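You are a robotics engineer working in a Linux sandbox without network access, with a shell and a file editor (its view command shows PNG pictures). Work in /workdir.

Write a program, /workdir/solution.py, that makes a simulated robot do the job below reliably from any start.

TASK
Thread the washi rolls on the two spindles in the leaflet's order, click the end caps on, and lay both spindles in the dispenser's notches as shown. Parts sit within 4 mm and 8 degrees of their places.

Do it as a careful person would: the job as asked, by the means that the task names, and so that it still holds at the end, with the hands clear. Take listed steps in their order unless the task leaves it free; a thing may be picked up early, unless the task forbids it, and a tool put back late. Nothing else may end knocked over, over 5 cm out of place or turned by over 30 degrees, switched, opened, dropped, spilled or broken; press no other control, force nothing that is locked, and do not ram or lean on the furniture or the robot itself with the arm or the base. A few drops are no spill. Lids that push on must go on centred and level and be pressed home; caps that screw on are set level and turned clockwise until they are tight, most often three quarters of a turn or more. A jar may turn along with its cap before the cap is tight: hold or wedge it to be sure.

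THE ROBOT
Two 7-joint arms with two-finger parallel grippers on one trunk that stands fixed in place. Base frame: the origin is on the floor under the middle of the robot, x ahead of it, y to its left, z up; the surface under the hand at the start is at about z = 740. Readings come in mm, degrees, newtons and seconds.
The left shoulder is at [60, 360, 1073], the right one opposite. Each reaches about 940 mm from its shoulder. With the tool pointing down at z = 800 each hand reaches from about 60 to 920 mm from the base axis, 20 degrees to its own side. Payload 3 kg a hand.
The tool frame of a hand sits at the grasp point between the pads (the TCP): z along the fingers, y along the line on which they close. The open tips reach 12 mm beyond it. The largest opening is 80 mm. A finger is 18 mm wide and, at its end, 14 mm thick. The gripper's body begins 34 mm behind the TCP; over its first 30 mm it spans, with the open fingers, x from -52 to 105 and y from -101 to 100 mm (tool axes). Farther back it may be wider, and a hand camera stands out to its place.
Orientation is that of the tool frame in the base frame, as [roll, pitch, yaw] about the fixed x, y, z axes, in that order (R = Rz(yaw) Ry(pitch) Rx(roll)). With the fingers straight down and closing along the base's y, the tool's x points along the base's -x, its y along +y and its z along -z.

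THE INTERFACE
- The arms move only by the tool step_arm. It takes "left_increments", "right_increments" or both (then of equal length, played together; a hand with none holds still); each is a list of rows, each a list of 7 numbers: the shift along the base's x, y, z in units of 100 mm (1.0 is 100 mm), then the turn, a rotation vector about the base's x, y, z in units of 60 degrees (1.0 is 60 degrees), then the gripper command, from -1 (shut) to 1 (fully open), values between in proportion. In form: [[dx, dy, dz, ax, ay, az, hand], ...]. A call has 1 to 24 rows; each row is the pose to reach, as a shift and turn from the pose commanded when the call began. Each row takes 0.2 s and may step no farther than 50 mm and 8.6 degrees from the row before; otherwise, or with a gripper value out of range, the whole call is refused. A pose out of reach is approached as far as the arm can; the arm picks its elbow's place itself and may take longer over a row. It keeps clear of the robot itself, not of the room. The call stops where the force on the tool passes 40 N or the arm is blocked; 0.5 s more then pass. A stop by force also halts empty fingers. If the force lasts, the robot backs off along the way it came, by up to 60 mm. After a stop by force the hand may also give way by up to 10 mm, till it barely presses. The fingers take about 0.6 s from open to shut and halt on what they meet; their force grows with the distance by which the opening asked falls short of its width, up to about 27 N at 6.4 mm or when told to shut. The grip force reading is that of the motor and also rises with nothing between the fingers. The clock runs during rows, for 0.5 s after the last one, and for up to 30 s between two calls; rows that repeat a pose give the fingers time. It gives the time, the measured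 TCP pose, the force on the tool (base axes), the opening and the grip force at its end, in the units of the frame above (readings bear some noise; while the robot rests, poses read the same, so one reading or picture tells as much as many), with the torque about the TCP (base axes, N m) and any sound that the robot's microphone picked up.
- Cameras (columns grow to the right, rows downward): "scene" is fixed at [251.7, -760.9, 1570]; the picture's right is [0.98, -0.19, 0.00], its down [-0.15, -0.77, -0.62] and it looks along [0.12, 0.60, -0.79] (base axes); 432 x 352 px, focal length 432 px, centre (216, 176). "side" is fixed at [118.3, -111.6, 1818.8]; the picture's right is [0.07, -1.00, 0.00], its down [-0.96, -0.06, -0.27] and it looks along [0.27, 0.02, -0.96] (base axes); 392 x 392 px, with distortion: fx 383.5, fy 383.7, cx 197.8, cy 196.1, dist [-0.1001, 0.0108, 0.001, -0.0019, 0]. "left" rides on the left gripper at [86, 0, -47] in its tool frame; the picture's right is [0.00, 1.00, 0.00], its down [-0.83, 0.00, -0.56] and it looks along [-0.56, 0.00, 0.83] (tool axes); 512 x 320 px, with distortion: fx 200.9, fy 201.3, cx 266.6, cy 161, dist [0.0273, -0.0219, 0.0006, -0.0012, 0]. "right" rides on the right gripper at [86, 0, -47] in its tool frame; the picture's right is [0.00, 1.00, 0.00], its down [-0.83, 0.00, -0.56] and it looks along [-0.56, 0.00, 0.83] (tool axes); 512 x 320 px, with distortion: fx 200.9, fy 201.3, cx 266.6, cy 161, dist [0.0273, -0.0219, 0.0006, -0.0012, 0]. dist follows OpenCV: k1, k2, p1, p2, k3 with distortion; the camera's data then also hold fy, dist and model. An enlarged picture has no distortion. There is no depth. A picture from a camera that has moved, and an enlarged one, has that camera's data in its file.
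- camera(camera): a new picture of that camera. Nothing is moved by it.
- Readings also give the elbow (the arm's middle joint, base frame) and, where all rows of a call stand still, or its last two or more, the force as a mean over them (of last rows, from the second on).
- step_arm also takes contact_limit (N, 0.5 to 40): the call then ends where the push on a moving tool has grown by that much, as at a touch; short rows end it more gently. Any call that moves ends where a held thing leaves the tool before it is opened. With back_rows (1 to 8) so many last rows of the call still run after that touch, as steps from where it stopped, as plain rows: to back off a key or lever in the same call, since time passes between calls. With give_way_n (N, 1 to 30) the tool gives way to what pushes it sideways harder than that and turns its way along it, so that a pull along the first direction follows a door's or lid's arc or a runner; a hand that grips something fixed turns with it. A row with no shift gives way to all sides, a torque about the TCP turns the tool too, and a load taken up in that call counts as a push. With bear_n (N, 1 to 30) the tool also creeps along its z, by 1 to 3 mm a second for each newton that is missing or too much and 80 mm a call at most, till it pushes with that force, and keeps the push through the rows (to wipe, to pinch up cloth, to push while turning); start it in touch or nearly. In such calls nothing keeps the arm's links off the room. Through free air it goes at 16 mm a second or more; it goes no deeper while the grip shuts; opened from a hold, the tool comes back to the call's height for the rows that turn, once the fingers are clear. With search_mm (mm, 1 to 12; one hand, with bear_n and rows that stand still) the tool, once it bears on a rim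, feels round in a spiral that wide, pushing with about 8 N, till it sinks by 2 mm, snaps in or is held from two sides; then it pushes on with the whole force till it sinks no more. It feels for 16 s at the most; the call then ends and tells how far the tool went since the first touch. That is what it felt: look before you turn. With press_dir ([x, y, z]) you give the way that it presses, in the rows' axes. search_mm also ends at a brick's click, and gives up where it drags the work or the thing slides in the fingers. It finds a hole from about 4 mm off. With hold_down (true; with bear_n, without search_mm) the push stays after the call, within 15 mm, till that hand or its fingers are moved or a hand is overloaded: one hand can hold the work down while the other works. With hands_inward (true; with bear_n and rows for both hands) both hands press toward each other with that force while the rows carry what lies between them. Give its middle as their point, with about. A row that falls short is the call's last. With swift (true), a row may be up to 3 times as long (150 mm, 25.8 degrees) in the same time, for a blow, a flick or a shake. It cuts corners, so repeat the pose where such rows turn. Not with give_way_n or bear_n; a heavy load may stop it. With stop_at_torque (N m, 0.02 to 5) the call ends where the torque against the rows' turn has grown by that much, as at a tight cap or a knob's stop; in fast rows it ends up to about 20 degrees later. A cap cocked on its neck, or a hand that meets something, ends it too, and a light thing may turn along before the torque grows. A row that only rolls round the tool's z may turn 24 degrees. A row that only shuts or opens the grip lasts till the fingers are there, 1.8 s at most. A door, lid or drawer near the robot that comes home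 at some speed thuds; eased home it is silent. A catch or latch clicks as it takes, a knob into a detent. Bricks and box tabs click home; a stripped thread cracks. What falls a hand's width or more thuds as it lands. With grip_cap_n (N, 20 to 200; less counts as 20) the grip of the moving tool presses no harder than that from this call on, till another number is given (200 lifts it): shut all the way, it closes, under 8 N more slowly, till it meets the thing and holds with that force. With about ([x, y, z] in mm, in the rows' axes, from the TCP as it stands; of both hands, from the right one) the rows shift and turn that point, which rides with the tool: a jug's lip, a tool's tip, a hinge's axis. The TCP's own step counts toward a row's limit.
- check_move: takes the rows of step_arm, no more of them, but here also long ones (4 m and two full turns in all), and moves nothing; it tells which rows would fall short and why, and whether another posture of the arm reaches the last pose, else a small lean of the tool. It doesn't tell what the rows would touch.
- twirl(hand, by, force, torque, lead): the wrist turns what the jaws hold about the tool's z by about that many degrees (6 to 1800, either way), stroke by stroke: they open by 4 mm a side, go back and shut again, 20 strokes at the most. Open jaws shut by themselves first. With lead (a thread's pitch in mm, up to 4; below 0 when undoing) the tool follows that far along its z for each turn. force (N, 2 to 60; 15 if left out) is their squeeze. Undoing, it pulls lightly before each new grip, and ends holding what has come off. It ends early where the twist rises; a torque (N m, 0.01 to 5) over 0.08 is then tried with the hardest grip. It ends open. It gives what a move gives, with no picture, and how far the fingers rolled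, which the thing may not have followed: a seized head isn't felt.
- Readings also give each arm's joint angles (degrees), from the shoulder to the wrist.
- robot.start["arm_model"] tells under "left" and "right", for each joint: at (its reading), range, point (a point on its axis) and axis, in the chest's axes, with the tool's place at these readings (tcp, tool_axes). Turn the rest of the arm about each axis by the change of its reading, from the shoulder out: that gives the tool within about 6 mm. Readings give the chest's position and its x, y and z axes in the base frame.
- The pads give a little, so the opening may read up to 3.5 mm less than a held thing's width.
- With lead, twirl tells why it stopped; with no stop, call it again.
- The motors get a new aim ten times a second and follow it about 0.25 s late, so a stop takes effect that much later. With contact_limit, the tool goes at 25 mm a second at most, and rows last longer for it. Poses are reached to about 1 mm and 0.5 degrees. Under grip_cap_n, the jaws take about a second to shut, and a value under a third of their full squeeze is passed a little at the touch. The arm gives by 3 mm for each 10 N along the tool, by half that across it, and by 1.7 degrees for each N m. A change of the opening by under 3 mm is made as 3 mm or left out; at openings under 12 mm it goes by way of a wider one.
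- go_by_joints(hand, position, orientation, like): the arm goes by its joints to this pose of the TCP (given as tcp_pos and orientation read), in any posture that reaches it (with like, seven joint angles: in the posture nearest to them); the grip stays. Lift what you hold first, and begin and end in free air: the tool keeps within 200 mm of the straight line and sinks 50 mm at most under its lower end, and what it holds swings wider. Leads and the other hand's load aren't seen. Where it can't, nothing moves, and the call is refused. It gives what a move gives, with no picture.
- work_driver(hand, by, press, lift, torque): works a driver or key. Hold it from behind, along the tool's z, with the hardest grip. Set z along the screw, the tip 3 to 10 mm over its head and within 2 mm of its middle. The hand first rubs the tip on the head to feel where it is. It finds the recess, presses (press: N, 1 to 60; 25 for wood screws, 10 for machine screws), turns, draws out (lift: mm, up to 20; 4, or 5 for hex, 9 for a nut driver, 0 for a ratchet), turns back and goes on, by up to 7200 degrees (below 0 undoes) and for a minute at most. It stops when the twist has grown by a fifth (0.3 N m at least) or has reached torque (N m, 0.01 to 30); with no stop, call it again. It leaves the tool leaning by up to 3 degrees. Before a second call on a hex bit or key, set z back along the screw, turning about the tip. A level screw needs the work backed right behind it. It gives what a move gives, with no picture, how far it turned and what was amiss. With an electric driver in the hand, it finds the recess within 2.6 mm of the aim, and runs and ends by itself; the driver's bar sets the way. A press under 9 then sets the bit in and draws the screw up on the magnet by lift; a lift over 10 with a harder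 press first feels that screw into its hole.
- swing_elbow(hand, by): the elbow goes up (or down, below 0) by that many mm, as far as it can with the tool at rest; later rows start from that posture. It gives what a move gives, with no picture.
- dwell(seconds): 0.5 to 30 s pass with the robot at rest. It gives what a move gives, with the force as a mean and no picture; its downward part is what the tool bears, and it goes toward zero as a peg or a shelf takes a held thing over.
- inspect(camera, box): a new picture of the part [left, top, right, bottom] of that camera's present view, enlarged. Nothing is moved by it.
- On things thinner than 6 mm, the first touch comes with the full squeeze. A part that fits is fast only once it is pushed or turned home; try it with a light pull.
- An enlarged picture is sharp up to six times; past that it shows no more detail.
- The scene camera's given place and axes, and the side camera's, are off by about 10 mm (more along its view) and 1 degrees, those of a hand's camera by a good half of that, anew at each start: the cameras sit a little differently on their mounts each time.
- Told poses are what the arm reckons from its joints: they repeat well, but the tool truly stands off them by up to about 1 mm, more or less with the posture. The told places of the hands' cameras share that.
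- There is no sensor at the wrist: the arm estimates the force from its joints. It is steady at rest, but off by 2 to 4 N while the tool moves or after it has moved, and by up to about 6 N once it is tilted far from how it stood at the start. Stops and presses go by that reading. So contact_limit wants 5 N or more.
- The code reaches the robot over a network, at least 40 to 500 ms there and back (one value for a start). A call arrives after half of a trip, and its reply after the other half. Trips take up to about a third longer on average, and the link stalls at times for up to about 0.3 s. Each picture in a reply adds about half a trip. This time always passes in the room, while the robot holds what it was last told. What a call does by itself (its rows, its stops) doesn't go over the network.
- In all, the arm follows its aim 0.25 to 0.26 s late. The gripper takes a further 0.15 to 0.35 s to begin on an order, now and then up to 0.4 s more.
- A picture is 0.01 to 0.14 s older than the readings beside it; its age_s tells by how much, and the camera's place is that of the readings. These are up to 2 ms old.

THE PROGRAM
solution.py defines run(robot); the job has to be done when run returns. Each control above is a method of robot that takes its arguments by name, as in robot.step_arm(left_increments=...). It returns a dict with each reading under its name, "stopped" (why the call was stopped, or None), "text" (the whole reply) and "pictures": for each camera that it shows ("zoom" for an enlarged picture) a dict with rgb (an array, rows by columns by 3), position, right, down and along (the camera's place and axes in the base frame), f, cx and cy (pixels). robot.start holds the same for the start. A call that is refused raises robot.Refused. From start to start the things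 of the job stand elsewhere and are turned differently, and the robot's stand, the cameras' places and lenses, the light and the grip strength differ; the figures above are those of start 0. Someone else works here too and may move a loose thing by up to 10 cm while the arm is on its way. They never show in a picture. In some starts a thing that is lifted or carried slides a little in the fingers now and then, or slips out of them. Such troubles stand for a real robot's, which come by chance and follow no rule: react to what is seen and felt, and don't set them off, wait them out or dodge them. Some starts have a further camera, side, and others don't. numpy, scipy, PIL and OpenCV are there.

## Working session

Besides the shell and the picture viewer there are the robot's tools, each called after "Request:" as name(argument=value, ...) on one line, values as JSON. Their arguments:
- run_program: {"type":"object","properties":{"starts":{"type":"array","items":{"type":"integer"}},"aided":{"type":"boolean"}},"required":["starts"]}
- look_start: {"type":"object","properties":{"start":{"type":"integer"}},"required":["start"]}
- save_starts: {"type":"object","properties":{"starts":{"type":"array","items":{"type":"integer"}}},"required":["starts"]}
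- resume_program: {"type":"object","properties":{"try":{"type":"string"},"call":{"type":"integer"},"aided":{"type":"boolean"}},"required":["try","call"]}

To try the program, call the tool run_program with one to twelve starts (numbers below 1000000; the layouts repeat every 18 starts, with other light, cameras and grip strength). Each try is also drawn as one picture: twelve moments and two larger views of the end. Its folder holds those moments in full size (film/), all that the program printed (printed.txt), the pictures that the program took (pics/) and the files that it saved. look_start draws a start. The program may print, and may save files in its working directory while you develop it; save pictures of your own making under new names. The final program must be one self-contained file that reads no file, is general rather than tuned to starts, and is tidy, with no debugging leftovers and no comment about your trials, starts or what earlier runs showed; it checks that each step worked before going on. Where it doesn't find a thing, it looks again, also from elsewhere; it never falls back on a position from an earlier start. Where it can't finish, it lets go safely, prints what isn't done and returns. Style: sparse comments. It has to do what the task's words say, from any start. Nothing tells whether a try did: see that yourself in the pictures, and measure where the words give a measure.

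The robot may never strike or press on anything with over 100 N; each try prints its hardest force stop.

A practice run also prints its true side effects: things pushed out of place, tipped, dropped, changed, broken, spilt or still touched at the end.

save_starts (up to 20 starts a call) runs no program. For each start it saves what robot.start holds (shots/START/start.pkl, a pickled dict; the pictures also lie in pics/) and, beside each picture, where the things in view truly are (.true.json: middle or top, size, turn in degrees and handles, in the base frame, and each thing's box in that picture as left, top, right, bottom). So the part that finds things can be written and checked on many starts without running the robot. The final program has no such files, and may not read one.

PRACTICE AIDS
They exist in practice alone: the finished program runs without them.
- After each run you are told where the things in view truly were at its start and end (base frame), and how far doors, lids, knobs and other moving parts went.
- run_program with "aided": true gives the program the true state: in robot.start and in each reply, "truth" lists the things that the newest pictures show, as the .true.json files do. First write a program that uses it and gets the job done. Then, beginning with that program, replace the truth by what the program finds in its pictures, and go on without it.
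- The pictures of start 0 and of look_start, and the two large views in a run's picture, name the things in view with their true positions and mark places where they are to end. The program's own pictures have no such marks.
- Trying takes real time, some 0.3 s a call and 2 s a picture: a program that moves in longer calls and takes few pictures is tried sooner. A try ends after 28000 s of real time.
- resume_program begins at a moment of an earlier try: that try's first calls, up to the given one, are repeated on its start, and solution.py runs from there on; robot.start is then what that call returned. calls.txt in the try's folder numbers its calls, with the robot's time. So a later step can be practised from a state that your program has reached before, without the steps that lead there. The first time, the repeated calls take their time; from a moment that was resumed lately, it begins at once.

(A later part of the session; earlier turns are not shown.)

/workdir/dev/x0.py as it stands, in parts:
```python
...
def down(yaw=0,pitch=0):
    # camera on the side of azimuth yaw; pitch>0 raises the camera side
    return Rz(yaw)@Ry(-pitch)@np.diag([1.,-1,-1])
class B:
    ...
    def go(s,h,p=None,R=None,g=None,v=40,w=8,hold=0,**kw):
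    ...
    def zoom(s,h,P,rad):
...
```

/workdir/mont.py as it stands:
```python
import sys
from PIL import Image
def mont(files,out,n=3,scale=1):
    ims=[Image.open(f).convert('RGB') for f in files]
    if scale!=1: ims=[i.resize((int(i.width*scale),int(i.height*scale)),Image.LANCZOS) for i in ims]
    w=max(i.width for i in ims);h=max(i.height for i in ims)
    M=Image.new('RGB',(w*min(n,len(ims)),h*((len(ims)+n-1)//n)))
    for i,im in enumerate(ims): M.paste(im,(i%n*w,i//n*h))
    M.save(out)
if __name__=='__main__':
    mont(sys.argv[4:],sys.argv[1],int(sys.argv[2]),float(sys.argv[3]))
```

View /workdir/v/a.png

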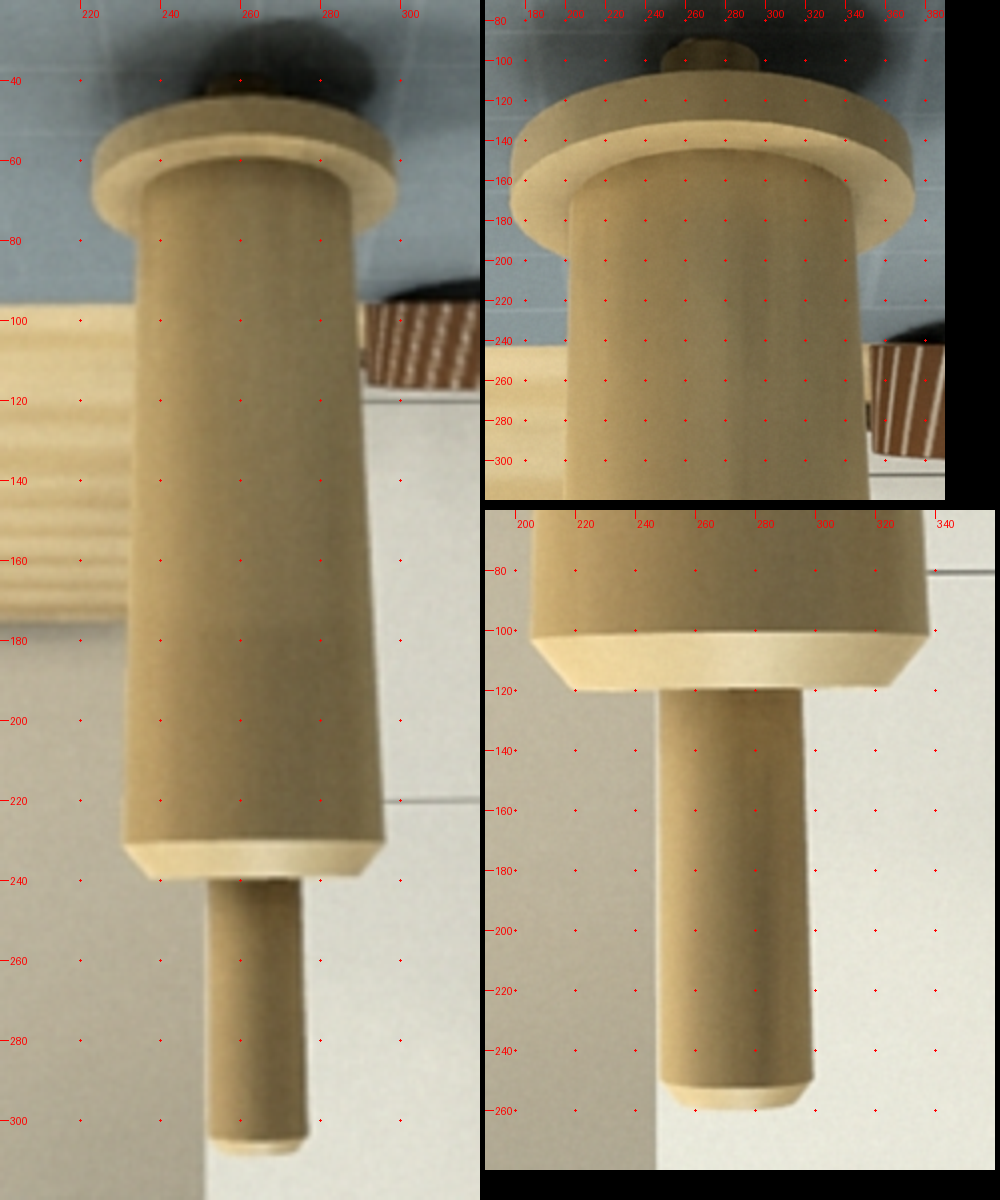

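```bash
cd /workdir; cat dev/x0.py > solution.py; cat >> solution.py <<'E'
def run(robot):
    b=B(robot)
    b.go('left',[450,400,1100],down(180))
    def look(P,yaw,pitch,d,rad):
        R=down(yaw,pitch)
        b.go('right',np.array(P)-R[:,2]*d,R,hold=1)
        b.zoom('right',P,rad)
    S=[410,-186,761]
    b.go('right',[410,-186,950],down(180))
    for yaw,pitch,d in [(180,0,170),(180,25,170),(100,0,150),(100,-20,150),(180,-20,150),(260,0,150),(260,20,140),(340,0,150),(260,0,130)]:
        look(S,yaw,pitch,d,30)
        b.zoom('right',[336,-131,760],30)
    b.go('right',[513,-86,980],down(260))
    for yaw,pitch in [(340,0),(257,15),(215,0),(167,-10),(125,0)]:
        look([513,-86,790],yaw,pitch,170,95)
    b.go('right',[518,-402,980],down(180))
    for yaw,pitch,d in [(120,0,110),(180,0,130),(260,0,110)]:
        look([518,-402,807],yaw,pitch,d,65)
        b.zoom('right',[518,-402,850],28)
    b.go('right',[316,-370,920],down(260))
    look([316,-370,754],260,0,100,28)
    look([316,-370,754],340,0,100,28)
    # the hand itself
    b.go('right',[500,-250,1000],down(270))
    b.go('right',[500,-200,1000],down(180))
    b.go('left',[500,150,1080],down(90,-20))
    b.go('left',[500,100,1020],down(90,-45))
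    b.zoom('left',[500,-200,1060],130)
    b.go('right',[500,-200,1000],down(90))
    b.zoom('left',[500,-200,1060],130)
    b.zoom('left',[500,-200,1010],50)
E
```

```text
(no output)
```

Request:
run_program(starts=[0])

```text
start 0: the program ran to its end; ended at 72 s after 63 calls; force stops 0; side effects: none; picture: runs/004_start0/film.png
truly, at the start (base frame, mm): washi tape dispenser middle [513.0, -86.0, 790.0], turned 77.0 degrees; wooden spindle middle [471.0, 221.0, 807.0], turned -151.0 degrees; red washi roll middle [572.0, 28.0, 756.0], turned -89.0 degrees; orange washi roll middle [597.0, -285.0, 756.0], turned 57.0 degrees; yellow washi roll middle [592.0, 235.0, 756.0], turned -48.0 degrees; green washi roll middle [309.0, 263.0, 756.0], turned 110.0 degrees; teal washi roll middle [544.0, 131.0, 756.0], turned -161.0 degrees; wooden spindle middle [518.0, -402.0, 807.0], turned 41.0 degrees; blue washi roll middle [336.0, -131.0, 756.0], turned -47.0 degrees; purple washi roll middle [327.0, 160.0, 756.0], turned 95.0 degrees; pink washi roll middle [430.0, -441.0, 756.0], turned -152.0 degrees; brown washi roll middle [616.0, -356.0, 754.0], turned 19.0 degrees; black washi roll middle [520.0, -498.0, 756.0], turned 159.0 degrees; white end cap middle [382.0, 262.0, 754.0], turned -34.0 degrees; white end cap middle [316.0, -370.0, 754.0], turned -67.0 degrees; washi dispenser leaflet middle [758.0, -200.0, 873.0], turned -90.0 degrees
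truly, at the end (base frame, mm): washi tape dispenser middle [513.0, -86.0, 790.0], turned 77.0 degrees; wooden spindle middle [471.0, 221.0, 807.0], turned -151.0 degrees; red washi roll middle [572.0, 28.0, 756.0], turned -89.0 degrees; orange washi roll middle [597.0, -285.0, 756.0], turned 57.0 degrees; yellow washi roll middle [592.0, 235.0, 756.0], turned -48.0 degrees; green washi roll middle [309.0, 263.0, 756.0], turned 110.0 degrees; teal washi roll middle [544.0, 131.0, 756.0], turned -161.0 degrees; wooden spindle middle [518.0, -402.0, 807.0], turned 41.0 degrees; blue washi roll middle [336.0, -131.0, 756.0], turned -47.0 degrees; purple washi roll middle [327.0, 160.0, 756.0], turned 95.0 degrees; pink washi roll middle [430.0, -441.0, 756.0], turned -152.0 degrees; brown washi roll middle [616.0, -356.0, 754.0], turned 19.0 degrees; black washi roll middle [520.0, -498.0, 756.0], turned 159.0 degrees; white end cap middle [382.0, 262.0, 754.0], turned -34.0 degrees; white end cap middle [316.0, -370.0, 754.0], turned -67.0 degrees; washi dispenser project board middle [453.0, -80.0, 750.0], turned -90.0 degrees
 959.5] [-179.7, 0.3, -20.0] F [0.3, 1.5, 0.1] w 80.0 0.1 stop None J [-15.7, 7.9, 47.1, 129.6, -7.6, 45.2, -123.6] 
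right t 34.9 pos [523.0, -42.9, 954.5] [-179.8, -15.3, -103.1] F [-1.7, 2.4, 0.8] w 80.0 0.0 stop None J [5.8, 19.3, 33.7, 112.6, -22.1, 65.3, -25.9] 
right t 37.0 pos [513.4, -86.2, 960.2] [179.8, 0.2, -144.8] F [-0.4, 2.7, 0.4] w 80.0 0.1 stop None J [0.2, 6.1, 31.0, 129.8, -4.1, 44.9, -1.2] 
right t 39.3 pos [484.2, -79.4, 956.7] [179.9, 10.2, 166.9] F [-1.9, 0.8, 0.3] w 80.0 0.0 stop None J [4.6, 0.3, 30.0, 138.9, -13.4, 34.6, 58.3] 
right t 41.5 pos [512.8, -85.9, 960.2] [-179.8, -0.2, 124.9] F [-0.2, 0.9, 1.1] w 80.0 0.1 stop None J [4.1, 6.0, 27.2, 129.5, -3.6, 45.5, 88.8] 
right t 43.8 pos [517.4, -402.2, 979.7] [179.5, 0.1, -179.5] F [-1.2, 2.4, 1.0] w 80.0 0.0 stop None J [-10.7, -7.6, 5.3, 142.2, 1.7, 45.4, -7.2] 
right t 46.2 pos [518.4, -402.3, 917.4] [-179.7, -0.1, 119.4] F [-0.7, 0.9, 2.1] w 80.0 0.0 stop None J [-12.9, 0.0, 7.6, 144.3, -0.2, 35.9, 55.5] 
right t 48.9 pos [517.8, -401.4, 936.7] [-179.8, 0.1, -179.4] F [-1.6, 2.2, 0.7] w 80.0 0.2 stop None J [-11.6, -2.7, 6.4, 144.1, 0.2, 38.4, -5.8] 
right t 51.9 pos [518.2, -402.2, 916.6] [180.0, 0.0, -100.1] F [0.3, 2.4, 2.2] w 80.0 0.1 stop None J [-9.9, 0.0, 4.7, 144.6, 0.0, 35.5, -85.2] 
right t 55.0 pos [316.2, -369.6, 919.9] [180.0, -0.1, -100.2] F [0.1, 2.4, 0.8] w 80.0 0.2 stop None J [-55.3, -80.9, 72.0, 173.7, 71.0, 82.8, -129.0] 
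right t 56.0 pos [318.3, -370.5, 865.9] [179.5, 0.1, -100.2] F [0.5, 0.3, 2.3] w 80.0 0.1 stop None J [-58.7, -98.7, 92.3, 173.7, 93.0, 98.9, -132.2] 
right t 58.8 pos [318.9, -370.7, 855.8] [179.7, 0.3, -34.4] F [0.1, 2.6, 2.7] w 80.0 0.0 stop None J [-59.0, -78.0, 89.5, 173.6, 87.8, 78.3, -198.0] 
right t 60.9 pos [500.1, -250.2, 1000.3] [-179.7, -0.2, -90.0] F [-2.3, 1.0, 0.5] w 80.0 0.1 stop None J [-77.5, -79.8, 73.3, 135.4, 70.9, 93.8, -125.2] 
right t 63.9 pos [499.2, -200.1, 999.7] [179.9, 0.3, 179.9] F [-0.6, 2.2, 0.5] w 80.0 0.1 stop None J [-74.4, -82.4, 73.5, 132.9, 73.3, 96.4, -29.3] 
left t 66.9 pos [500.4, 149.8, 1080.1] [-179.7, 19.8, 89.8] F [-0.7, -2.0, -0.7] w 80.0 0.1 stop None J [39.9, -14.5, -18.9, 135.1, 17.5, 52.9, -78.9] 
left t 68.3 pos [499.5, 100.4, 1020.5] [179.7, 45.2, 90.2] F [-1.7, -2.7, 0.0] w 80.0 0.1 stop None J [48.3, -6.9, -26.6, 139.9, 60.8, 45.0, -112.8] 
right t 71.4 pos [500.5, -200.0, 999.7] [179.9, -0.2, 89.9] F [0.7, 0.6, 1.6] w 80.0 0.2 stop None J [-74.6, -81.8, 73.7, 132.6, 73.1, 96.2, 60.8]
```

```bash
cd /workdir; ls runs/004_start0/pics/*zoom.png | xargs -n1 basename | tr '\n' ' '; python3 mont.py v/a.png 6 0.5 $(ls runs/004_start0/pics/*zoom.png | head -31); python3 mont.py v/b.png 3 1 $(ls runs/004_start0/pics/*zoom.png | tail -3)
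```

```text
005_zoom.png 006_zoom.png 008_zoom.png 009_zoom.png 012_zoom.png 013_zoom.png 015_zoom.png 016_zoom.png 019_zoom.png 020_zoom.png 022_zoom.png 023_zoom.png 026_zoom.png 027_zoom.png 029_zoom.png 030_zoom.png 033_zoom.png 034_zoom.png 037_zoom.png 040_zoom.png 042_zoom.png 044_zoom.png 047_zoom.png 050_zoom.png 051_zoom.png 054_zoom.png 055_zoom.png 057_zoom.png 058_zoom.png 062_zoom.png 064_zoom.png 071_zoom.png 073_zoom.png 074_zoom.png 
```

View /workdir/v/a.png

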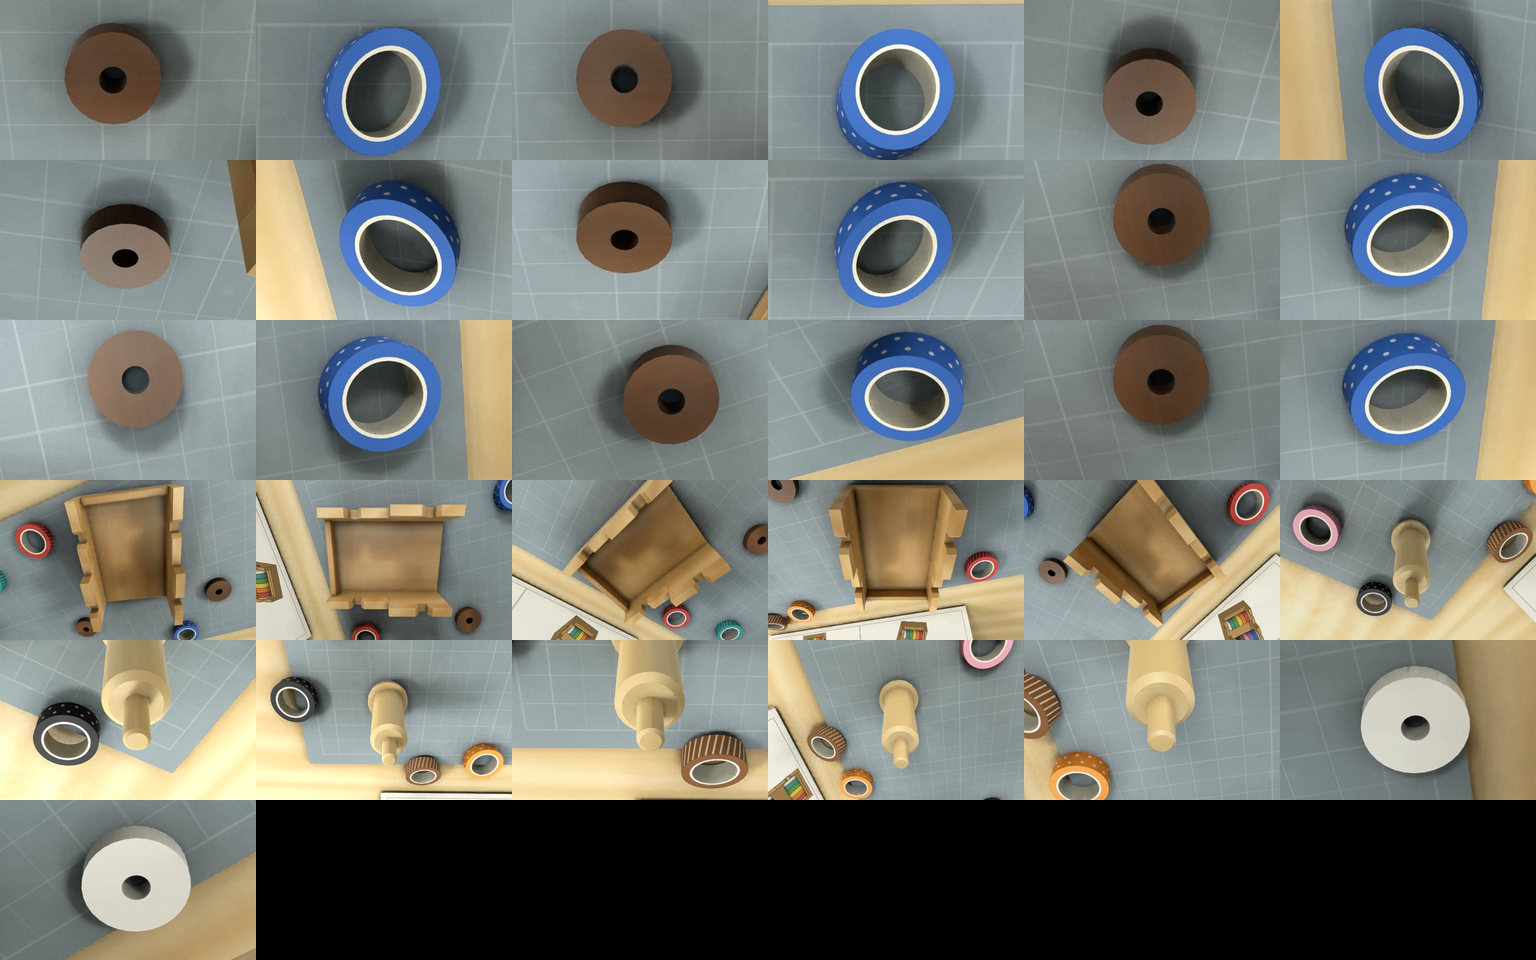

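View /workdir/v/b.png

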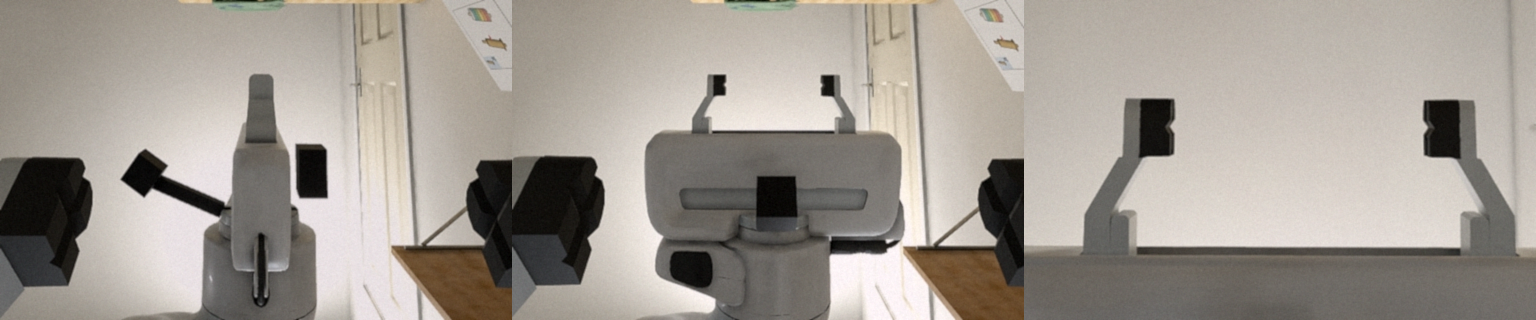

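```bash
cd /workdir; cat > dev/meas2.py <<'E'
import json,numpy as np,cv2
from PIL import Image,ImageDraw
def rect(n,tcp,s,xr,zr):
    c=json.load(open(f'runs/004_start0/pics/{n}_zoom.json')); im=np.array(Image.open(f'runs/004_start0/pics/{n}_zoom.png').convert('RGB'))
    X,Z=np.meshgrid(np.arange(xr[0],xr[1],1/s),np.arange(zr[0],zr[1],1/s))
    P=np.stack([tcp[0]-X,0*X+tcp[1],tcp[2]-Z],-1)
    q=(P-c['position'])@np.array([c['right'],c['down'],c['along']]).T
    o=cv2.remap(im,(q[...,0]/q[...,2]*c['f']+c['cx']).astype('f4'),(q[...,1]/q[...,2]*c['f']+c['cy']).astype('f4'),cv2.INTER_CUBIC)
    o=Image.fromarray(o); d=ImageDraw.Draw(o)
    st=10 if s<8 else 5
    for x in range(xr[0],xr[1],st):
        if x%(2*st)==0:d.text(((x-xr[0])*s,0),str(x),fill='red')
        for z in range(zr[0],zr[1],st): d.ellipse([(x-xr[0])*s-1,(z-zr[0])*s-1,(x-xr[0])*s+1,(z-zr[0])*s+1],fill='red')
    for z in range(zr[0],zr[1],st*2): d.text((0,(z-zr[0])*s-5),str(z),fill='red')
    return o
a=rect('071',[499.2,-200.1,999.7],3,(-70,130),(-170,20)); b=rect('073',[500.5,-200,999.7],3,(-120,120),(-170,20)); c=rect('074',[500.5,-200,999.7],9,(-70,70),(-45,20))
M=Image.new('RGB',(1330,1160)); M.paste(a,(0,0)); M.paste(b,(605,0)); M.paste(c,(0,575)); M.save('v/a.png')
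E
python3 dev/meas2.py
```

```text
(no output)
```

View /workdir/v/a.png

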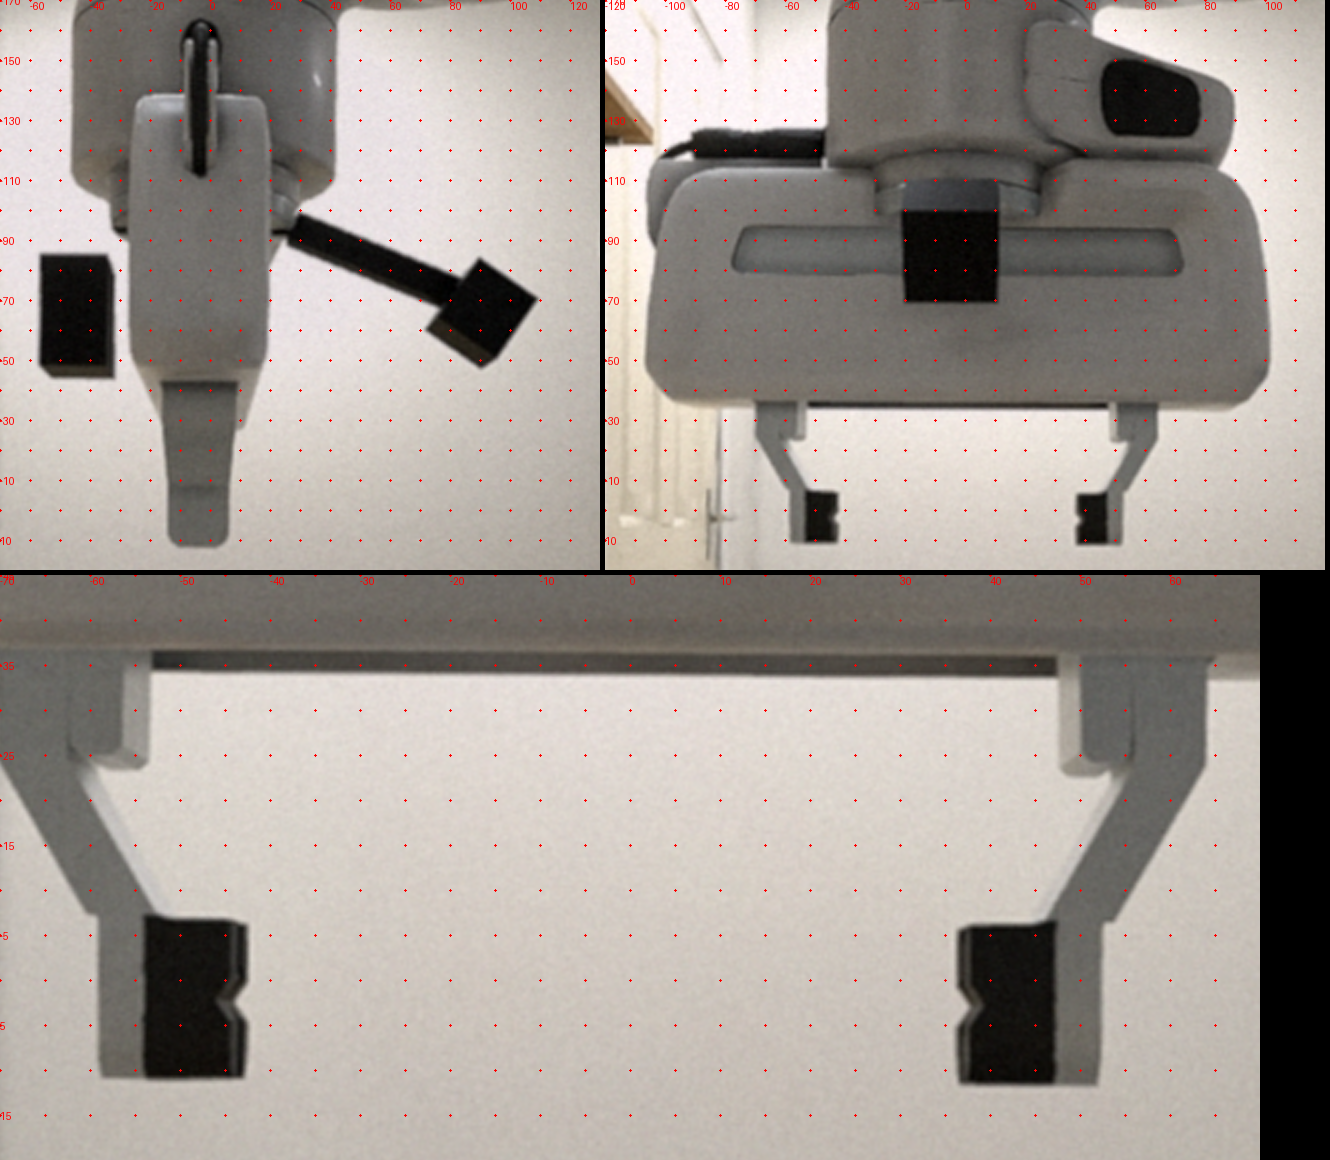

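```bash
cd /workdir; cat > dev/p1_geom.py <<'E'
"""Threads the washi rolls on their spindles, caps them and lays them in the dispenser."""
import itertools

import cv2
import numpy as np
from scipy.optimize import least_squares, linear_sum_assignment
from scipy.spatial.transform import Rotation

UP = np.array([0.0, 0.0, 1.0])
norm = np.linalg.norm


# ---------------------------------------------------------------- geometry

def unit(v):
    return np.asarray(v, float) / norm(v)


def turn(axis, degrees):
    return Rotation.from_rotvec(np.radians(degrees) * np.asarray(axis, float)).as_matrix()


def rot_z(degrees):
    return turn(UP, degrees)


def azimuth(v):
    return np.degrees(np.arctan2(v[1], v[0]))


def heading(degrees):
    return rot_z(degrees)[:, 0]


def wrap(degrees):
    return (degrees + 180) % 360 - 180


def angle(a, b):
    return np.degrees(np.arctan2(norm(np.cross(a, b)), np.dot(a, b)))


def swing(a, b):
    """The shortest turn that takes direction a to direction b."""
    axis = np.cross(a, b)
    if norm(axis) < 1e-9:
        axis = np.cross(a, [0.6, 0.8, 0.01])
    return turn(unit(axis), angle(a, b))


class Pose:
    def __init__(self, p, R=None):
        self.p = np.array(p, float)
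        self.R = np.eye(3) if R is None else np.array(R, float)

    def __mul__(self, other):
        return Pose(self.p + self.R @ other.p, self.R @ other.R)

    def __call__(self, points):
        return np.asarray(points, float) @ self.R.T + self.p

    def inv(self):
        return Pose(-self.R.T @ self.p, self.R.T)

    def moved(self, shift):
        return Pose(self.p + shift, self.R)

    def nudged(self, step):
        return Pose(self.p + step[:3], Rotation.from_rotvec(step[3:], degrees=True).as_matrix() @ self.R)

    @property
    def axis(self):
        return self.R[:, 2]


def along(p, axis):
    return Pose(p, swing(UP, unit(axis)))

E
cat > dev/p2_shapes.py <<'E'

# ---------------------------------------------------------------- shapes

MARCH = np.concatenate([[0.8, 1.6, 2.6, 4], np.arange(6, 150, 3.0)])


class Shape:
    def outline(self, eye):
        """Points, tangents and kinds of the edges that are seen from eye, in the shape's frame."""
        points, tangents, kinds = self.edges(eye)
        seen = ~self.hides(points, eye)
        return points[seen], tangents[seen], kinds[seen]

    def hides(self, points, eye):
        rays = eye - points
        rays /= norm(rays, axis=1, keepdims=True)
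        return self.inside(points[:, None] + MARCH[:, None] * rays[:, None]).any(1)


class Round(Shape):
    """A turned part: tubes (inner radius, outer radius, from, to) and rims (radius, height, kind)."""

    def __init__(self, tubes, rims):
        self.tubes, self.rims = tubes, rims
        self.radius = max(t[1] for t in tubes)
        self.length = max(t[3] for t in tubes)
        self.middle = UP * self.length / 2
        self.size = np.hypot(self.radius, self.length / 2)

    def inside(self, points):
        r, h = np.hypot(points[..., 0], points[..., 1]), points[..., 2]
        hit = np.zeros(r.shape, bool)
        for r0, r1, h0, h1 in self.tubes:
            hit |= (r > r0 + 0.15 * np.sign(r0) - 0.01) & (r < r1 - 0.15) & (h > h0 + 0.05) & (h < h1 - 0.05)
        return hit

    def edges(self, eye):
        points, tangents, kinds = [], [], []
        for r, h, kind in self.rims:
            a = np.linspace(0, 2 * np.pi, int(12 + 1.6 * r), endpoint=False)
            points.append(np.c_[r * np.cos(a), r * np.sin(a), h + 0 * a])
            tangents.append(np.c_[-np.sin(a), np.cos(a), 0 * a])
            kinds.append(np.full(len(a), kind))
        for _, r, h0, h1 in self.tubes:
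            if np.hypot(*eye[:2]) > r + 1 and h1 - h0 > 9:
                h = np.arange(h0 + 2, h1 - 1.5, 2.5)
                for side in (-1, 1):
                    a = np.arctan2(eye[1], eye[0]) + side * np.arccos(r / np.hypot(*eye[:2]))
                    points.append(np.c_[r * np.cos(a) + 0 * h, r * np.sin(a) + 0 * h, h])
                    tangents.append(np.tile(UP, (len(h), 1)))
                    kinds.append(np.zeros(len(h), int))
        return np.vstack(points), np.vstack(tangents), np.concatenate(kinds)


class Blocks(Shape):
    """A part made of boxes (low corner, high corner), with straight edges (from, to)."""

    def __init__(self, boxes, lines=(), spacing=4.0):
        self.boxes = np.array(boxes, float)
        low, high = self.boxes[:, 0].min(0), self.boxes[:, 1].max(0)
        self.middle, self.size = (low + high) / 2, norm(high - low) / 2
        self.points, self.tangents = np.zeros((0, 3)), np.zeros((0, 3))
        for a, b in np.array(lines, float):
            n = max(1, round(norm(b - a) / spacing))
            self.points = np.vstack([self.points, a + np.outer((np.arange(n) + 0.5) / n, b - a)])
            self.tangents = np.vstack([self.tangents, np.tile(unit(b - a), (n, 1))])

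    def inside(self, points):
        hit = np.zeros(points.shape[:-1], bool)
        for low, high in self.boxes:
            hit |= ((points > low + 0.1) & (points < high - 0.1)).all(-1)
        return hit

    def edges(self, eye):
        return self.points, self.tangents, np.zeros(len(self.points), int)

E
cat > dev/p3_view.py <<'E'

# ---------------------------------------------------------------- pictures

class View:
    """A picture with its camera; mount corrects the told place of the camera."""

    def __init__(self, picture, mount=None, blockers=()):
        self.rgb = np.asarray(picture["rgb"], np.float32)
        self.smooth = cv2.GaussianBlur(self.rgb, (0, 0), 0.7)
        axes = np.array([picture["right"], picture["down"], picture["along"]], float).T
        self.told = Pose(picture["position"], Rotation.from_matrix(axes).as_matrix())
        self.mount = mount or [Pose([0, 0, 0])]
        self.f = np.array([picture["f"], picture.get("fy", picture["f"])], float)
        self.centre = np.array([picture["cx"], picture["cy"]], float) - PIXEL
        self.dist = np.array(picture.get("dist", np.zeros(5)), float)
        self.blockers = list(blockers)
        self.height, self.width = self.rgb.shape[:2]

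    @property
    def camera(self):
        return self.told * self.mount[0]

    def project(self, points):
        q = self.camera.inv()(points)
        xy = np.clip(q[..., :2] / np.maximum(q[..., 2:], 1.0), -1.9, 1.9)
        if self.dist.any():
            k1, k2, p1, p2, _ = self.dist
            x, y = xy[..., 0], xy[..., 1]
            r2 = np.minimum(x * x + y * y, 2.9)
            k = 1 + k1 * r2 + k2 * r2 * r2
            xy = np.stack([x * k + 2 * p1 * x * y + p2 * (r2 + 2 * x * x),
                           y * k + 2 * p2 * x * y + p1 * (r2 + 2 * y * y)], -1)
        return xy * self.f + self.centre

    def scale(self, point):
        """Pixels per millimetre at a point."""
        return self.f[0] / max(1.0, self.camera.inv()(point)[2])

    def holds(self, uv, margin=1.0):
        return ((uv > margin) & (uv < np.array([self.width, self.height]) - 1 - margin)).all(-1)

    def sample(self, uv, image=None):
        image = self.smooth if image is None else image
        grid = np.asarray(uv, np.float32).reshape(-1, uv.shape[-2], 2)
        out = cv2.remap(image, grid, None, cv2.INTER_LINEAR, borderMode=cv2.BORDER_REPLICATE)
        return out.reshape(uv.shape[:-1] + image.shape[2:])

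    def hidden(self, points, others=()):
        eye, hit = self.camera.p, np.zeros(len(points), bool)
        for shape, pose in [*self.blockers, *others]:
            back = pose.inv()
            hit |= shape.hides(back(points), back(eye))
        return hit


def find_edges(view, shape, pose, reach, others=()):
    """For each visible edge point of the shape, the picture's edge within reach (mm) across it."""
    points, tangents, kinds = shape.outline(pose.inv()(view.camera.p))
    world = pose(points)
    uv = view.project(world)
    run = view.project(pose(points + 0.1 * tangents)) - uv
    keep = view.holds(uv, 3) & (norm(run, axis=1) > 0.02 * view.scale(pose.p))
    keep[keep] = ~view.hidden(world[keep], others)
    points, kinds, uv, run = points[keep], kinds[keep], uv[keep], run[keep]
    if len(points) < 8:
        return None
    run /= norm(run, axis=1, keepdims=True)
    normal = np.c_[run[:, 1], -run[:, 0]]
    outward = view.project(pose(points * [1.01, 1.01, 1])) - uv
    normal *= np.where((outward * normal).sum(1) < 0, -1, 1)[:, None]
    span = max(2.5, reach * view.scale(pose(shape.middle)))
    step = max(0.7, span / 14)
    offsets = np.arange(-int(span / step) - 2, int(span / step) + 3) * step
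    line = uv[:, None] + offsets[:, None] * normal[:, None]
    image = view.smooth if step < 1.6 else cv2.GaussianBlur(view.rgb, (0, 0), step * 0.55)
    profile = sum(view.sample(line + s * run[:, None], image) for s in (-1.5, 0, 1.5)) / 3
    change = profile[:, 2:] - profile[:, :-2]
    strength = norm(change, axis=2)
    white = profile.min(2)
    signed = np.maximum(0, kinds[:, None] * (white[:, 2:] - white[:, :-2])) * 1.7
    strength = np.where(kinds[:, None] == 0, strength, signed)
    offsets = offsets[2:-2]
    left, mid, right = strength[:, :-2], strength[:, 1:-1], strength[:, 2:]
    merit = ((mid >= left) & (mid > right)) * mid / (mid + 40) * np.exp(-0.5 * (offsets / (0.7 * span)) ** 2)
    rows, best = np.arange(len(points)), merit.argmax(1)
    a, b, c = left[rows, best], mid[rows, best], right[rows, best]
    found = offsets[best] + step * np.clip(0.5 * (a - c) / np.minimum(a - 2 * b + c, -1e-3), -1, 1)
    weight = np.clip((b - 5) / 15, 0, 1) * (merit.max(1) > 0)
    return dict(points=points, normal=normal, target=uv + found[:, None] * normal, weight=weight,
                offset=found, kinds=kinds, span=span)


def misfit(view, pose, edges):
    return ((view.project(pose(edges["points"])) - edges["target"]) * edges["normal"]).sum(1)


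def fit(views, shape, pose, sigma, reaches=(6, 3, 1.5, 0.8), others=()):
    """Moves a shape onto the pictures' edges. sigma: how far it may go (x, y, z in mm, turns in degrees).

    Gives the pose and the share of its edges that the pictures bear out."""
    shift = Pose(shape.middle)
    start, state, prior = pose * shift, np.zeros(6), 1 / np.asarray(sigma, float)

    def at(x):
        return start.nudged(x) * shift.inv()

    for reach in reaches:
        found = [(v, e) for v in views if (e := find_edges(v, shape, at(state), reach, others))]
        if not found:
            return pose, 0.0
        weight = np.concatenate([e["weight"] for _, e in found])
        span = np.concatenate([np.full(len(e["weight"]), e["span"]) for _, e in found])

        def errors(x):
            return np.concatenate([misfit(v, at(x), e) for v, e in found])

        error = errors(state)
        slope = np.stack([(errors(state + d) - error) / 0.01 for d in np.eye(6) * 0.01], 1)
        step = np.zeros(6)
        for width in (0.6, 0.35, 0.2, 0.15):
            soft = np.maximum(0.6, width * span)
            w = weight / (1 + ((error + slope @ step) / soft) ** 2) ** 2 / (3 * soft) ** 2
            step = np.linalg.solve(slope.T @ (w[:, None] * slope) + np.diag(prior ** 2),
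                                   -slope.T @ (w * error) - prior ** 2 * state)
        state = state + step
    return at(state), support(views, shape, at(state), others)


def support(views, shape, pose, others=()):
    votes = []
    for view in views:
        edges = find_edges(view, shape, pose, 1.0, others)
        if edges:
            slack = max(0.9, 0.3 * view.scale(pose(shape.middle)))
            votes.append(edges["weight"] * np.exp(-0.5 * (edges["offset"] / slack) ** 2))
    return float(np.concatenate(votes).sum() / (sum(map(len, votes)) + 5)) if votes else 0.0

E
cat > dev/tools.py <<'E'
import json,glob,os,sys,pickle,numpy as np,cv2
from PIL import Image
def load(run,n):
    f=glob.glob(f'/workdir/runs/{run}*/pics/{n:03d}_*.png')[0] if isinstance(n,int) else glob.glob(f'/workdir/runs/{run}*/pics/{n}.png')[0]
    c=json.load(open(f[:-4]+'.json')); c['rgb']=np.array(Image.open(f).convert('RGB')); return c
def draw(view,items,s=1,col=(255,0,255)):
    im=cv2.resize(view.rgb.astype('u1'),None,fx=s,fy=s,interpolation=cv2.INTER_CUBIC)
    for shape,pose in items:
        p,t,k=shape.outline(pose.inv()(view.camera.p))
        for u,v in view.project(pose(p)): cv2.circle(im,(int(((u+.5)*s-.5)*16),int(((v+.5)*s-.5)*16)),14,col,-1,cv2.LINE_AA,4)
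    return im
def sheet(ims,n,out='/workdir/v/a.png',scale=1):
    h=max(i.shape[0] for i in ims); w=max(i.shape[1] for i in ims)
    M=np.zeros((h*((len(ims)+n-1)//n),w*min(n,len(ims)),3),'u1')
    for i,im in enumerate(ims): M[i//n*h:i//n*h+im.shape[0],i%n*w:i%n*w+im.shape[1]]=im
    if scale!=1: M=cv2.resize(M,None,fx=scale,fy=scale,interpolation=cv2.INTER_AREA)
    Image.fromarray(M).save(out)
E
cat > dev/meas3.py <<'E'
import sys; sys.path.insert(0,'/workdir/dev')
from tools import *
PIXEL=0.5
for f in ['p1_geom','p2_shapes','p3_view']: exec(open(f'/workdir/dev/{f}.py').read())
np.set_printoptions(precision=2,suppress=True,linewidth=150)
mount=[Pose([0,0,0])]
def roll(q): return Round([(q[0],22.5,0,q[2])],[(q[0],q[2],1),(q[1],q[2],-1),(22.5,q[2],0),(22.5,0,0)])
def stand(q): return Round([(q[0],q[1],0,q[2])],[(q[0],q[2],0),(q[1],q[2],0),(q[1],0,0)])
RV=[View(load('004',n),mount) for n in [6,9,13,16,20,23,27,30,34]]
SV=[View(load('004',n),mount) for n in [5,8,12,15,19,22,26,29,33]]
qr=np.array([15.3,17,15.]); qs=np.array([5.5,19,12.])
pr=[];ps=[]
for V,sh,p0,out in [(RV,roll(qr),[336,-131,749],pr),(SV,stand(qs),[410,-186,749],ps)]:
  for v in V:
    best=max((fit([v],sh,Pose(np.array(p0)+[dx,dy,0]),[20,20,10,1,1,1],(8,6,4,3,1.5,.8)) for dx in(-6,0,6) for dy in(-6,0,6)),key=lambda t:t[1])
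    print(best[0].p,best[1]); out.append(best[0])
sheet([draw(v,[(roll(qr),p)]) for v,p in zip(RV[:3],pr)]+[draw(v,[(stand(qs),p)]) for v,p in zip(SV[:3],ps)],3)
def res(x):
    m=Pose(x[:3],Rotation.from_rotvec(x[3:6],degrees=True).as_matrix())
    r=[]
    for V,P,t in[(RV,pr,x[6:9]),(SV,ps,x[9:12])]:
        for v,p in zip(V,P):
            a=v.told.inv()(p.p); b=(v.told*m).inv()(t); d=a/norm(a); e=a-b
            r+=list(e-d*(e@d)*.9)
    return np.array(r)
s=least_squares(res,np.r_[np.zeros(6),336,-131,749,410,-186,749]); print(s.x,s.fun.std(),abs(s.fun).max())
np.save('/workdir/dev/m4.npy',s.x)
E
python3 dev/meas3.py
```

```text
[ 341.62 -126.7   732.83] 0.8984504941122204
[ 333.83 -127.19  731.32] 0.8974883961644703
[ 337.09 -137.2   733.93] 0.8981687822809423
[ 338.33 -141.92  737.69] 0.8829444631909488
[ 346.59 -126.94  737.63] 0.9134314957906244
[ 332.42 -121.45  733.68] 0.9240125165591793
[ 331.49 -126.91  731.66] 0.9300885943348091
[ 325.02 -128.91  733.6 ] 0.8987484447223946
[ 332.32 -121.38  734.18] 0.9262354030995219
[ 413.52 -191.89  737.03] 0.802856826847396
[ 407.76 -192.21  736.23] 0.8236193805904157
[ 410.64 -200.67  736.8 ] 0.8090283740171301
[ 411.63 -205.32  739.07] 0.8799037670610974
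[ 418.11 -192.29  739.74] 0.9087755335718594
[ 405.9  -187.66  737.12] 0.7721244687080666
[ 405.2  -191.9   735.85] 0.8284664606279546
[ 400.12 -194.79  737.11] 0.8202805199172813
[ 405.9  -187.63  737.38] 0.7609127446655329
[  -3.78    0.74  -16.01   -0.27    0.39   -0.38  333.5  -130.67  749.58  407.19 -194.66  749.46] 0.1583825380083789 0.29524451944048336
```

View /workdir/v/a.png

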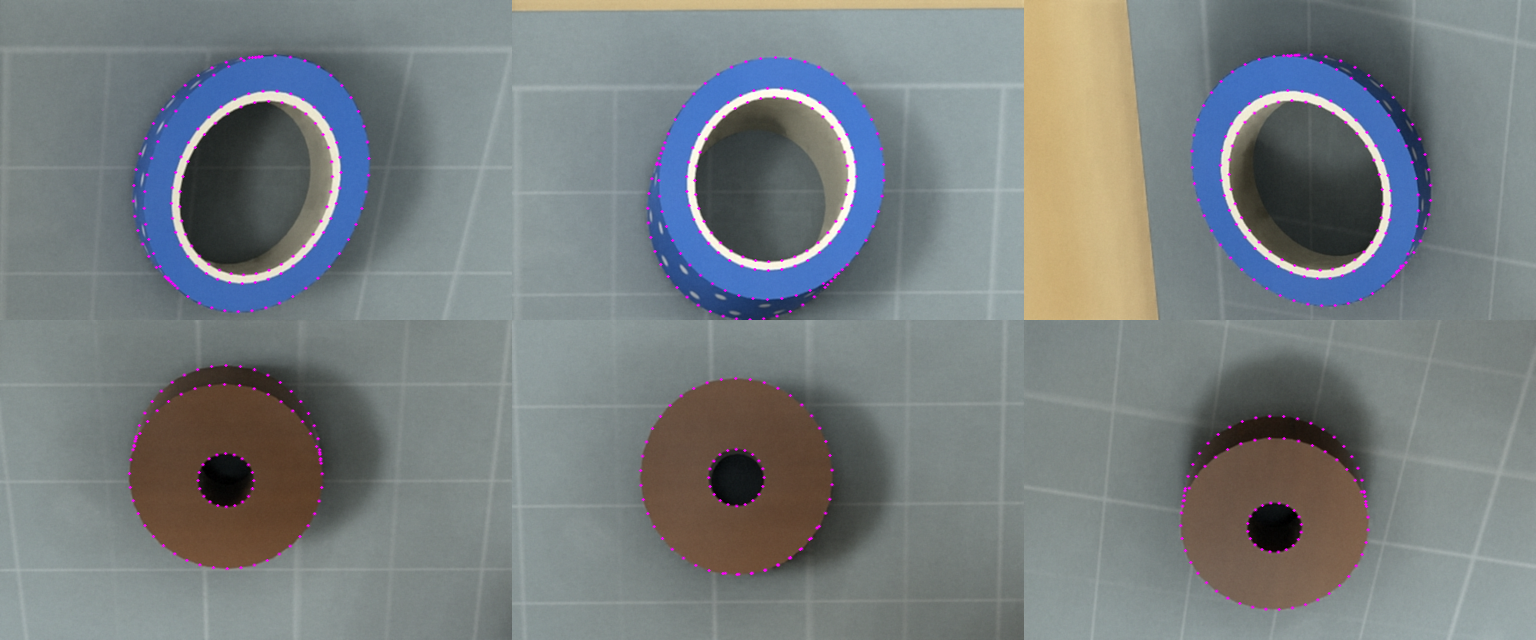

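```bash
cd /workdir; cat > dev/meas4.py <<'E'
import sys; sys.path.insert(0,'/workdir/dev')
from tools import *
PIXEL=0.5
for f in ['p1_geom','p2_shapes','p3_view']: exec(open(f'/workdir/dev/{f}.py').read())
np.set_printoptions(precision=2,suppress=True,linewidth=150)
x=np.load('/workdir/dev/m4.npy')
mk=lambda x:Pose(x[:3],Rotation.from_rotvec(x[3:6],degrees=True).as_matrix())
mount=[mk(x)]
def roll(q): return Round([(q[0],22.5,0,q[2])],[(q[0],q[2],1),(q[1],q[2],-1),(22.5,q[2],0),(22.5,0,0)])
def stand(q): return Round([(q[0],q[1],0,q[2])],[(q[0],q[2],0),(q[1],q[2],0),(q[1],0,0)])
RV=[View(load('004',n),mount) for n in [6,9,13,16,20,23,27,30,34]]
SV=[View(load('004',n),mount) for n in [5,8,12,15,19,22,26,29,33]]
def rims(views,shape,pose):
    # per-rim residual: radius and height corrections
    L={}
    for v in views:
        p,s=fit([v],shape,pose,[1,1,.5,.2,.2,.2],(2,1,.8))
        e=find_edges(v,shape,p,1.0); m=misfit(v,p,e)
        P=e['points']; r=np.hypot(P[:,0],P[:,1])
        dr=(misfit(v,p,dict(e,points=P*np.c_[1+.01/r,1+.01/r,1+0*r]))-m)/.01; dh=(misfit(v,p,dict(e,points=P+[0,0,.01]))-m)/.01
        for i in range(len(P)):
            key=(round(r[i],2),round(P[i,2],2) if any(abs(P[i,2]-h)<1e-6 and abs(r[i]-rr)<1e-6 for rr,h,_ in shape.rims) else 'side')
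            if e['weight'][i]>.5: L.setdefault(key,[]).append((dr[i],dh[i],-m[i]))
        print('  ',p.p,round(s,2))
    for k,a in L.items():
        a=np.array(a); s=least_squares(lambda z:np.r_[a[:,:2]@z-a[:,2],z*.1],[0,0],loss='cauchy',f_scale=.4); print(k,len(a),s.x)
if __name__=='__main__':
  rims(RV,roll([15.3,17,15]),Pose(x[6:9])); rims(SV,stand([5.5,19,12]),Pose(x[9:12]))
  CV=[View(load('004',n),mount) for n in [62,64]]+[View(load('003',15),mount)]
  cap=stand([5.3,20,10]); p,s=fit(CV,cap,Pose([315,-370,749]),[5,5,5,1,1,1]); print(p.p,s); rims(CV,cap,p)
  sp=Round([(0,5,0,12),(0,20,12,17),(0,14,17,89),(0,11.2,89,93),(0,5,93,115.5),(0,3.8,115.5,117)],[(20,12,0),(20,17,0),(14,17,0),(14,89,0),(11.2,93,0),(5,93,0),(5,115.5,0),(3.8,117,0)])
  PV=[View(load('004',n),mount) for n in [50,51,54,55,57,58]]+[View(load('003',n),mount) for n in(6,8,9,10)]
  p,s=fit(PV,sp,Pose([517,-402,749]),[5,5,5,1,1,1]); print(p.p,p.axis,s); rims(PV,sp,p)
  sheet([draw(v,[(sp,p)]) for v in PV[:2]+PV[6:]],3)
E
python3 dev/meas4.py
```

```text
   [ 333.79 -130.49  749.45] 0.62
   [ 333.35 -130.55  749.48] 0.65
   [ 333.2  -130.89  749.29] 0.73
   [ 333.54 -131.12  749.07] 0.84
   [ 333.83 -130.52  749.36] 0.72
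   [ 333.35 -130.57  749.27] 0.84
   [ 333.35 -130.41  749.16] 0.85
   [ 333.11 -130.42  749.26] 0.84
   [ 333.21 -130.29  749.21] 0.89
(np.float64(15.3), np.float64(15.0)) 324 [-0.1  -0.13]
(np.float64(17.0), np.float64(15.0)) 351 [-0.21 -0.13]
(np.float64(22.5), np.float64(15.0)) 432 [-0.12 -0.08]
(np.float64(22.5), np.float64(0.0)) 189 [-0.03 -0.11]
(np.float64(22.5), 'side') 89 [-0.11  0.  ]
   [ 406.81 -194.44  749.64] 0.76
   [ 406.99 -194.83  749.6 ] 0.72
   [ 407.04 -194.37  749.66] 0.77
   [ 407.29 -194.53  749.57] 0.87
   [ 407.05 -194.84  749.74] 0.87
   [ 407.24 -194.96  749.64] 0.72
   [ 407.29 -194.54  749.61] 0.75
   [ 407.4  -194.99  749.64] 0.77
   [ 407.33 -194.86  749.62] 0.68
(np.float64(5.5), np.float64(12.0)) 180 [0.02 0.1 ]
(np.float64(19.0), np.float64(12.0)) 342 [0.14 0.02]
(np.float64(19.0), np.float64(0.0)) 128 [0.09 0.11]
(np.float64(19.0), 'side') 56 [0.06 0.  ]
[ 315.26 -370.17  751.16] 0.7095778120954263
   [ 315.18 -370.29  751.44] 0.83
   [ 315.57 -370.42  751.41] 0.78
   [ 314.84 -369.83  751.35] 0.74
(np.float64(5.3), np.float64(10.0)) 60 [0.01 0.28]
(np.float64(20.0), np.float64(10.0)) 132 [0.17 0.26]
(np.float64(20.0), np.float64(0.0)) 59 [0.16 0.11]
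(np.float64(20.0), 'side') 18 [0.16 0.  ]
[ 516.85 -401.3   750.64] [0.01 0.   1.  ] 0.5162661872444229
   [ 517.11 -401.23  750.78] 0.6
   [ 516.97 -401.53  750.73] 0.64
   [ 516.48 -401.37  750.77] 0.71
   [ 516.83 -401.33  750.69] 0.62
   [ 516.86 -401.53  750.85] 0.55
   [ 516.54 -401.16  750.68] 0.48
   [ 517.65 -400.29  750.94] 0.56
   [ 516.45 -401.49  750.52] 0.59
   [ 516.45 -401.17  750.7 ] 0.81
   [ 516.82 -400.98  750.66] 0.34
(np.float64(20.0), np.float64(12.0)) 129 [ 0.08 -0.04]
(np.float64(20.0), np.float64(17.0)) 186 [0.19 0.14]
(np.float64(14.0), np.float64(17.0)) 83 [-0.    0.09]
(np.float64(14.0), np.float64(89.0)) 169 [0.2  1.27]
(np.float64(11.2), np.float64(93.0)) 111 [-0.09  0.37]
(np.float64(5.0), np.float64(93.0)) 42 [0.06 0.17]
(np.float64(5.0), np.float64(115.5)) 125 [ 0.1  -0.11]
(np.float64(3.8), np.float64(117.0)) 125 [ 0.1  -0.03]
(np.float64(14.0), 'side') 406 [0.14 0.  ]
(np.float64(5.0), 'side') 133 [ 0.01 -0.  ]
```

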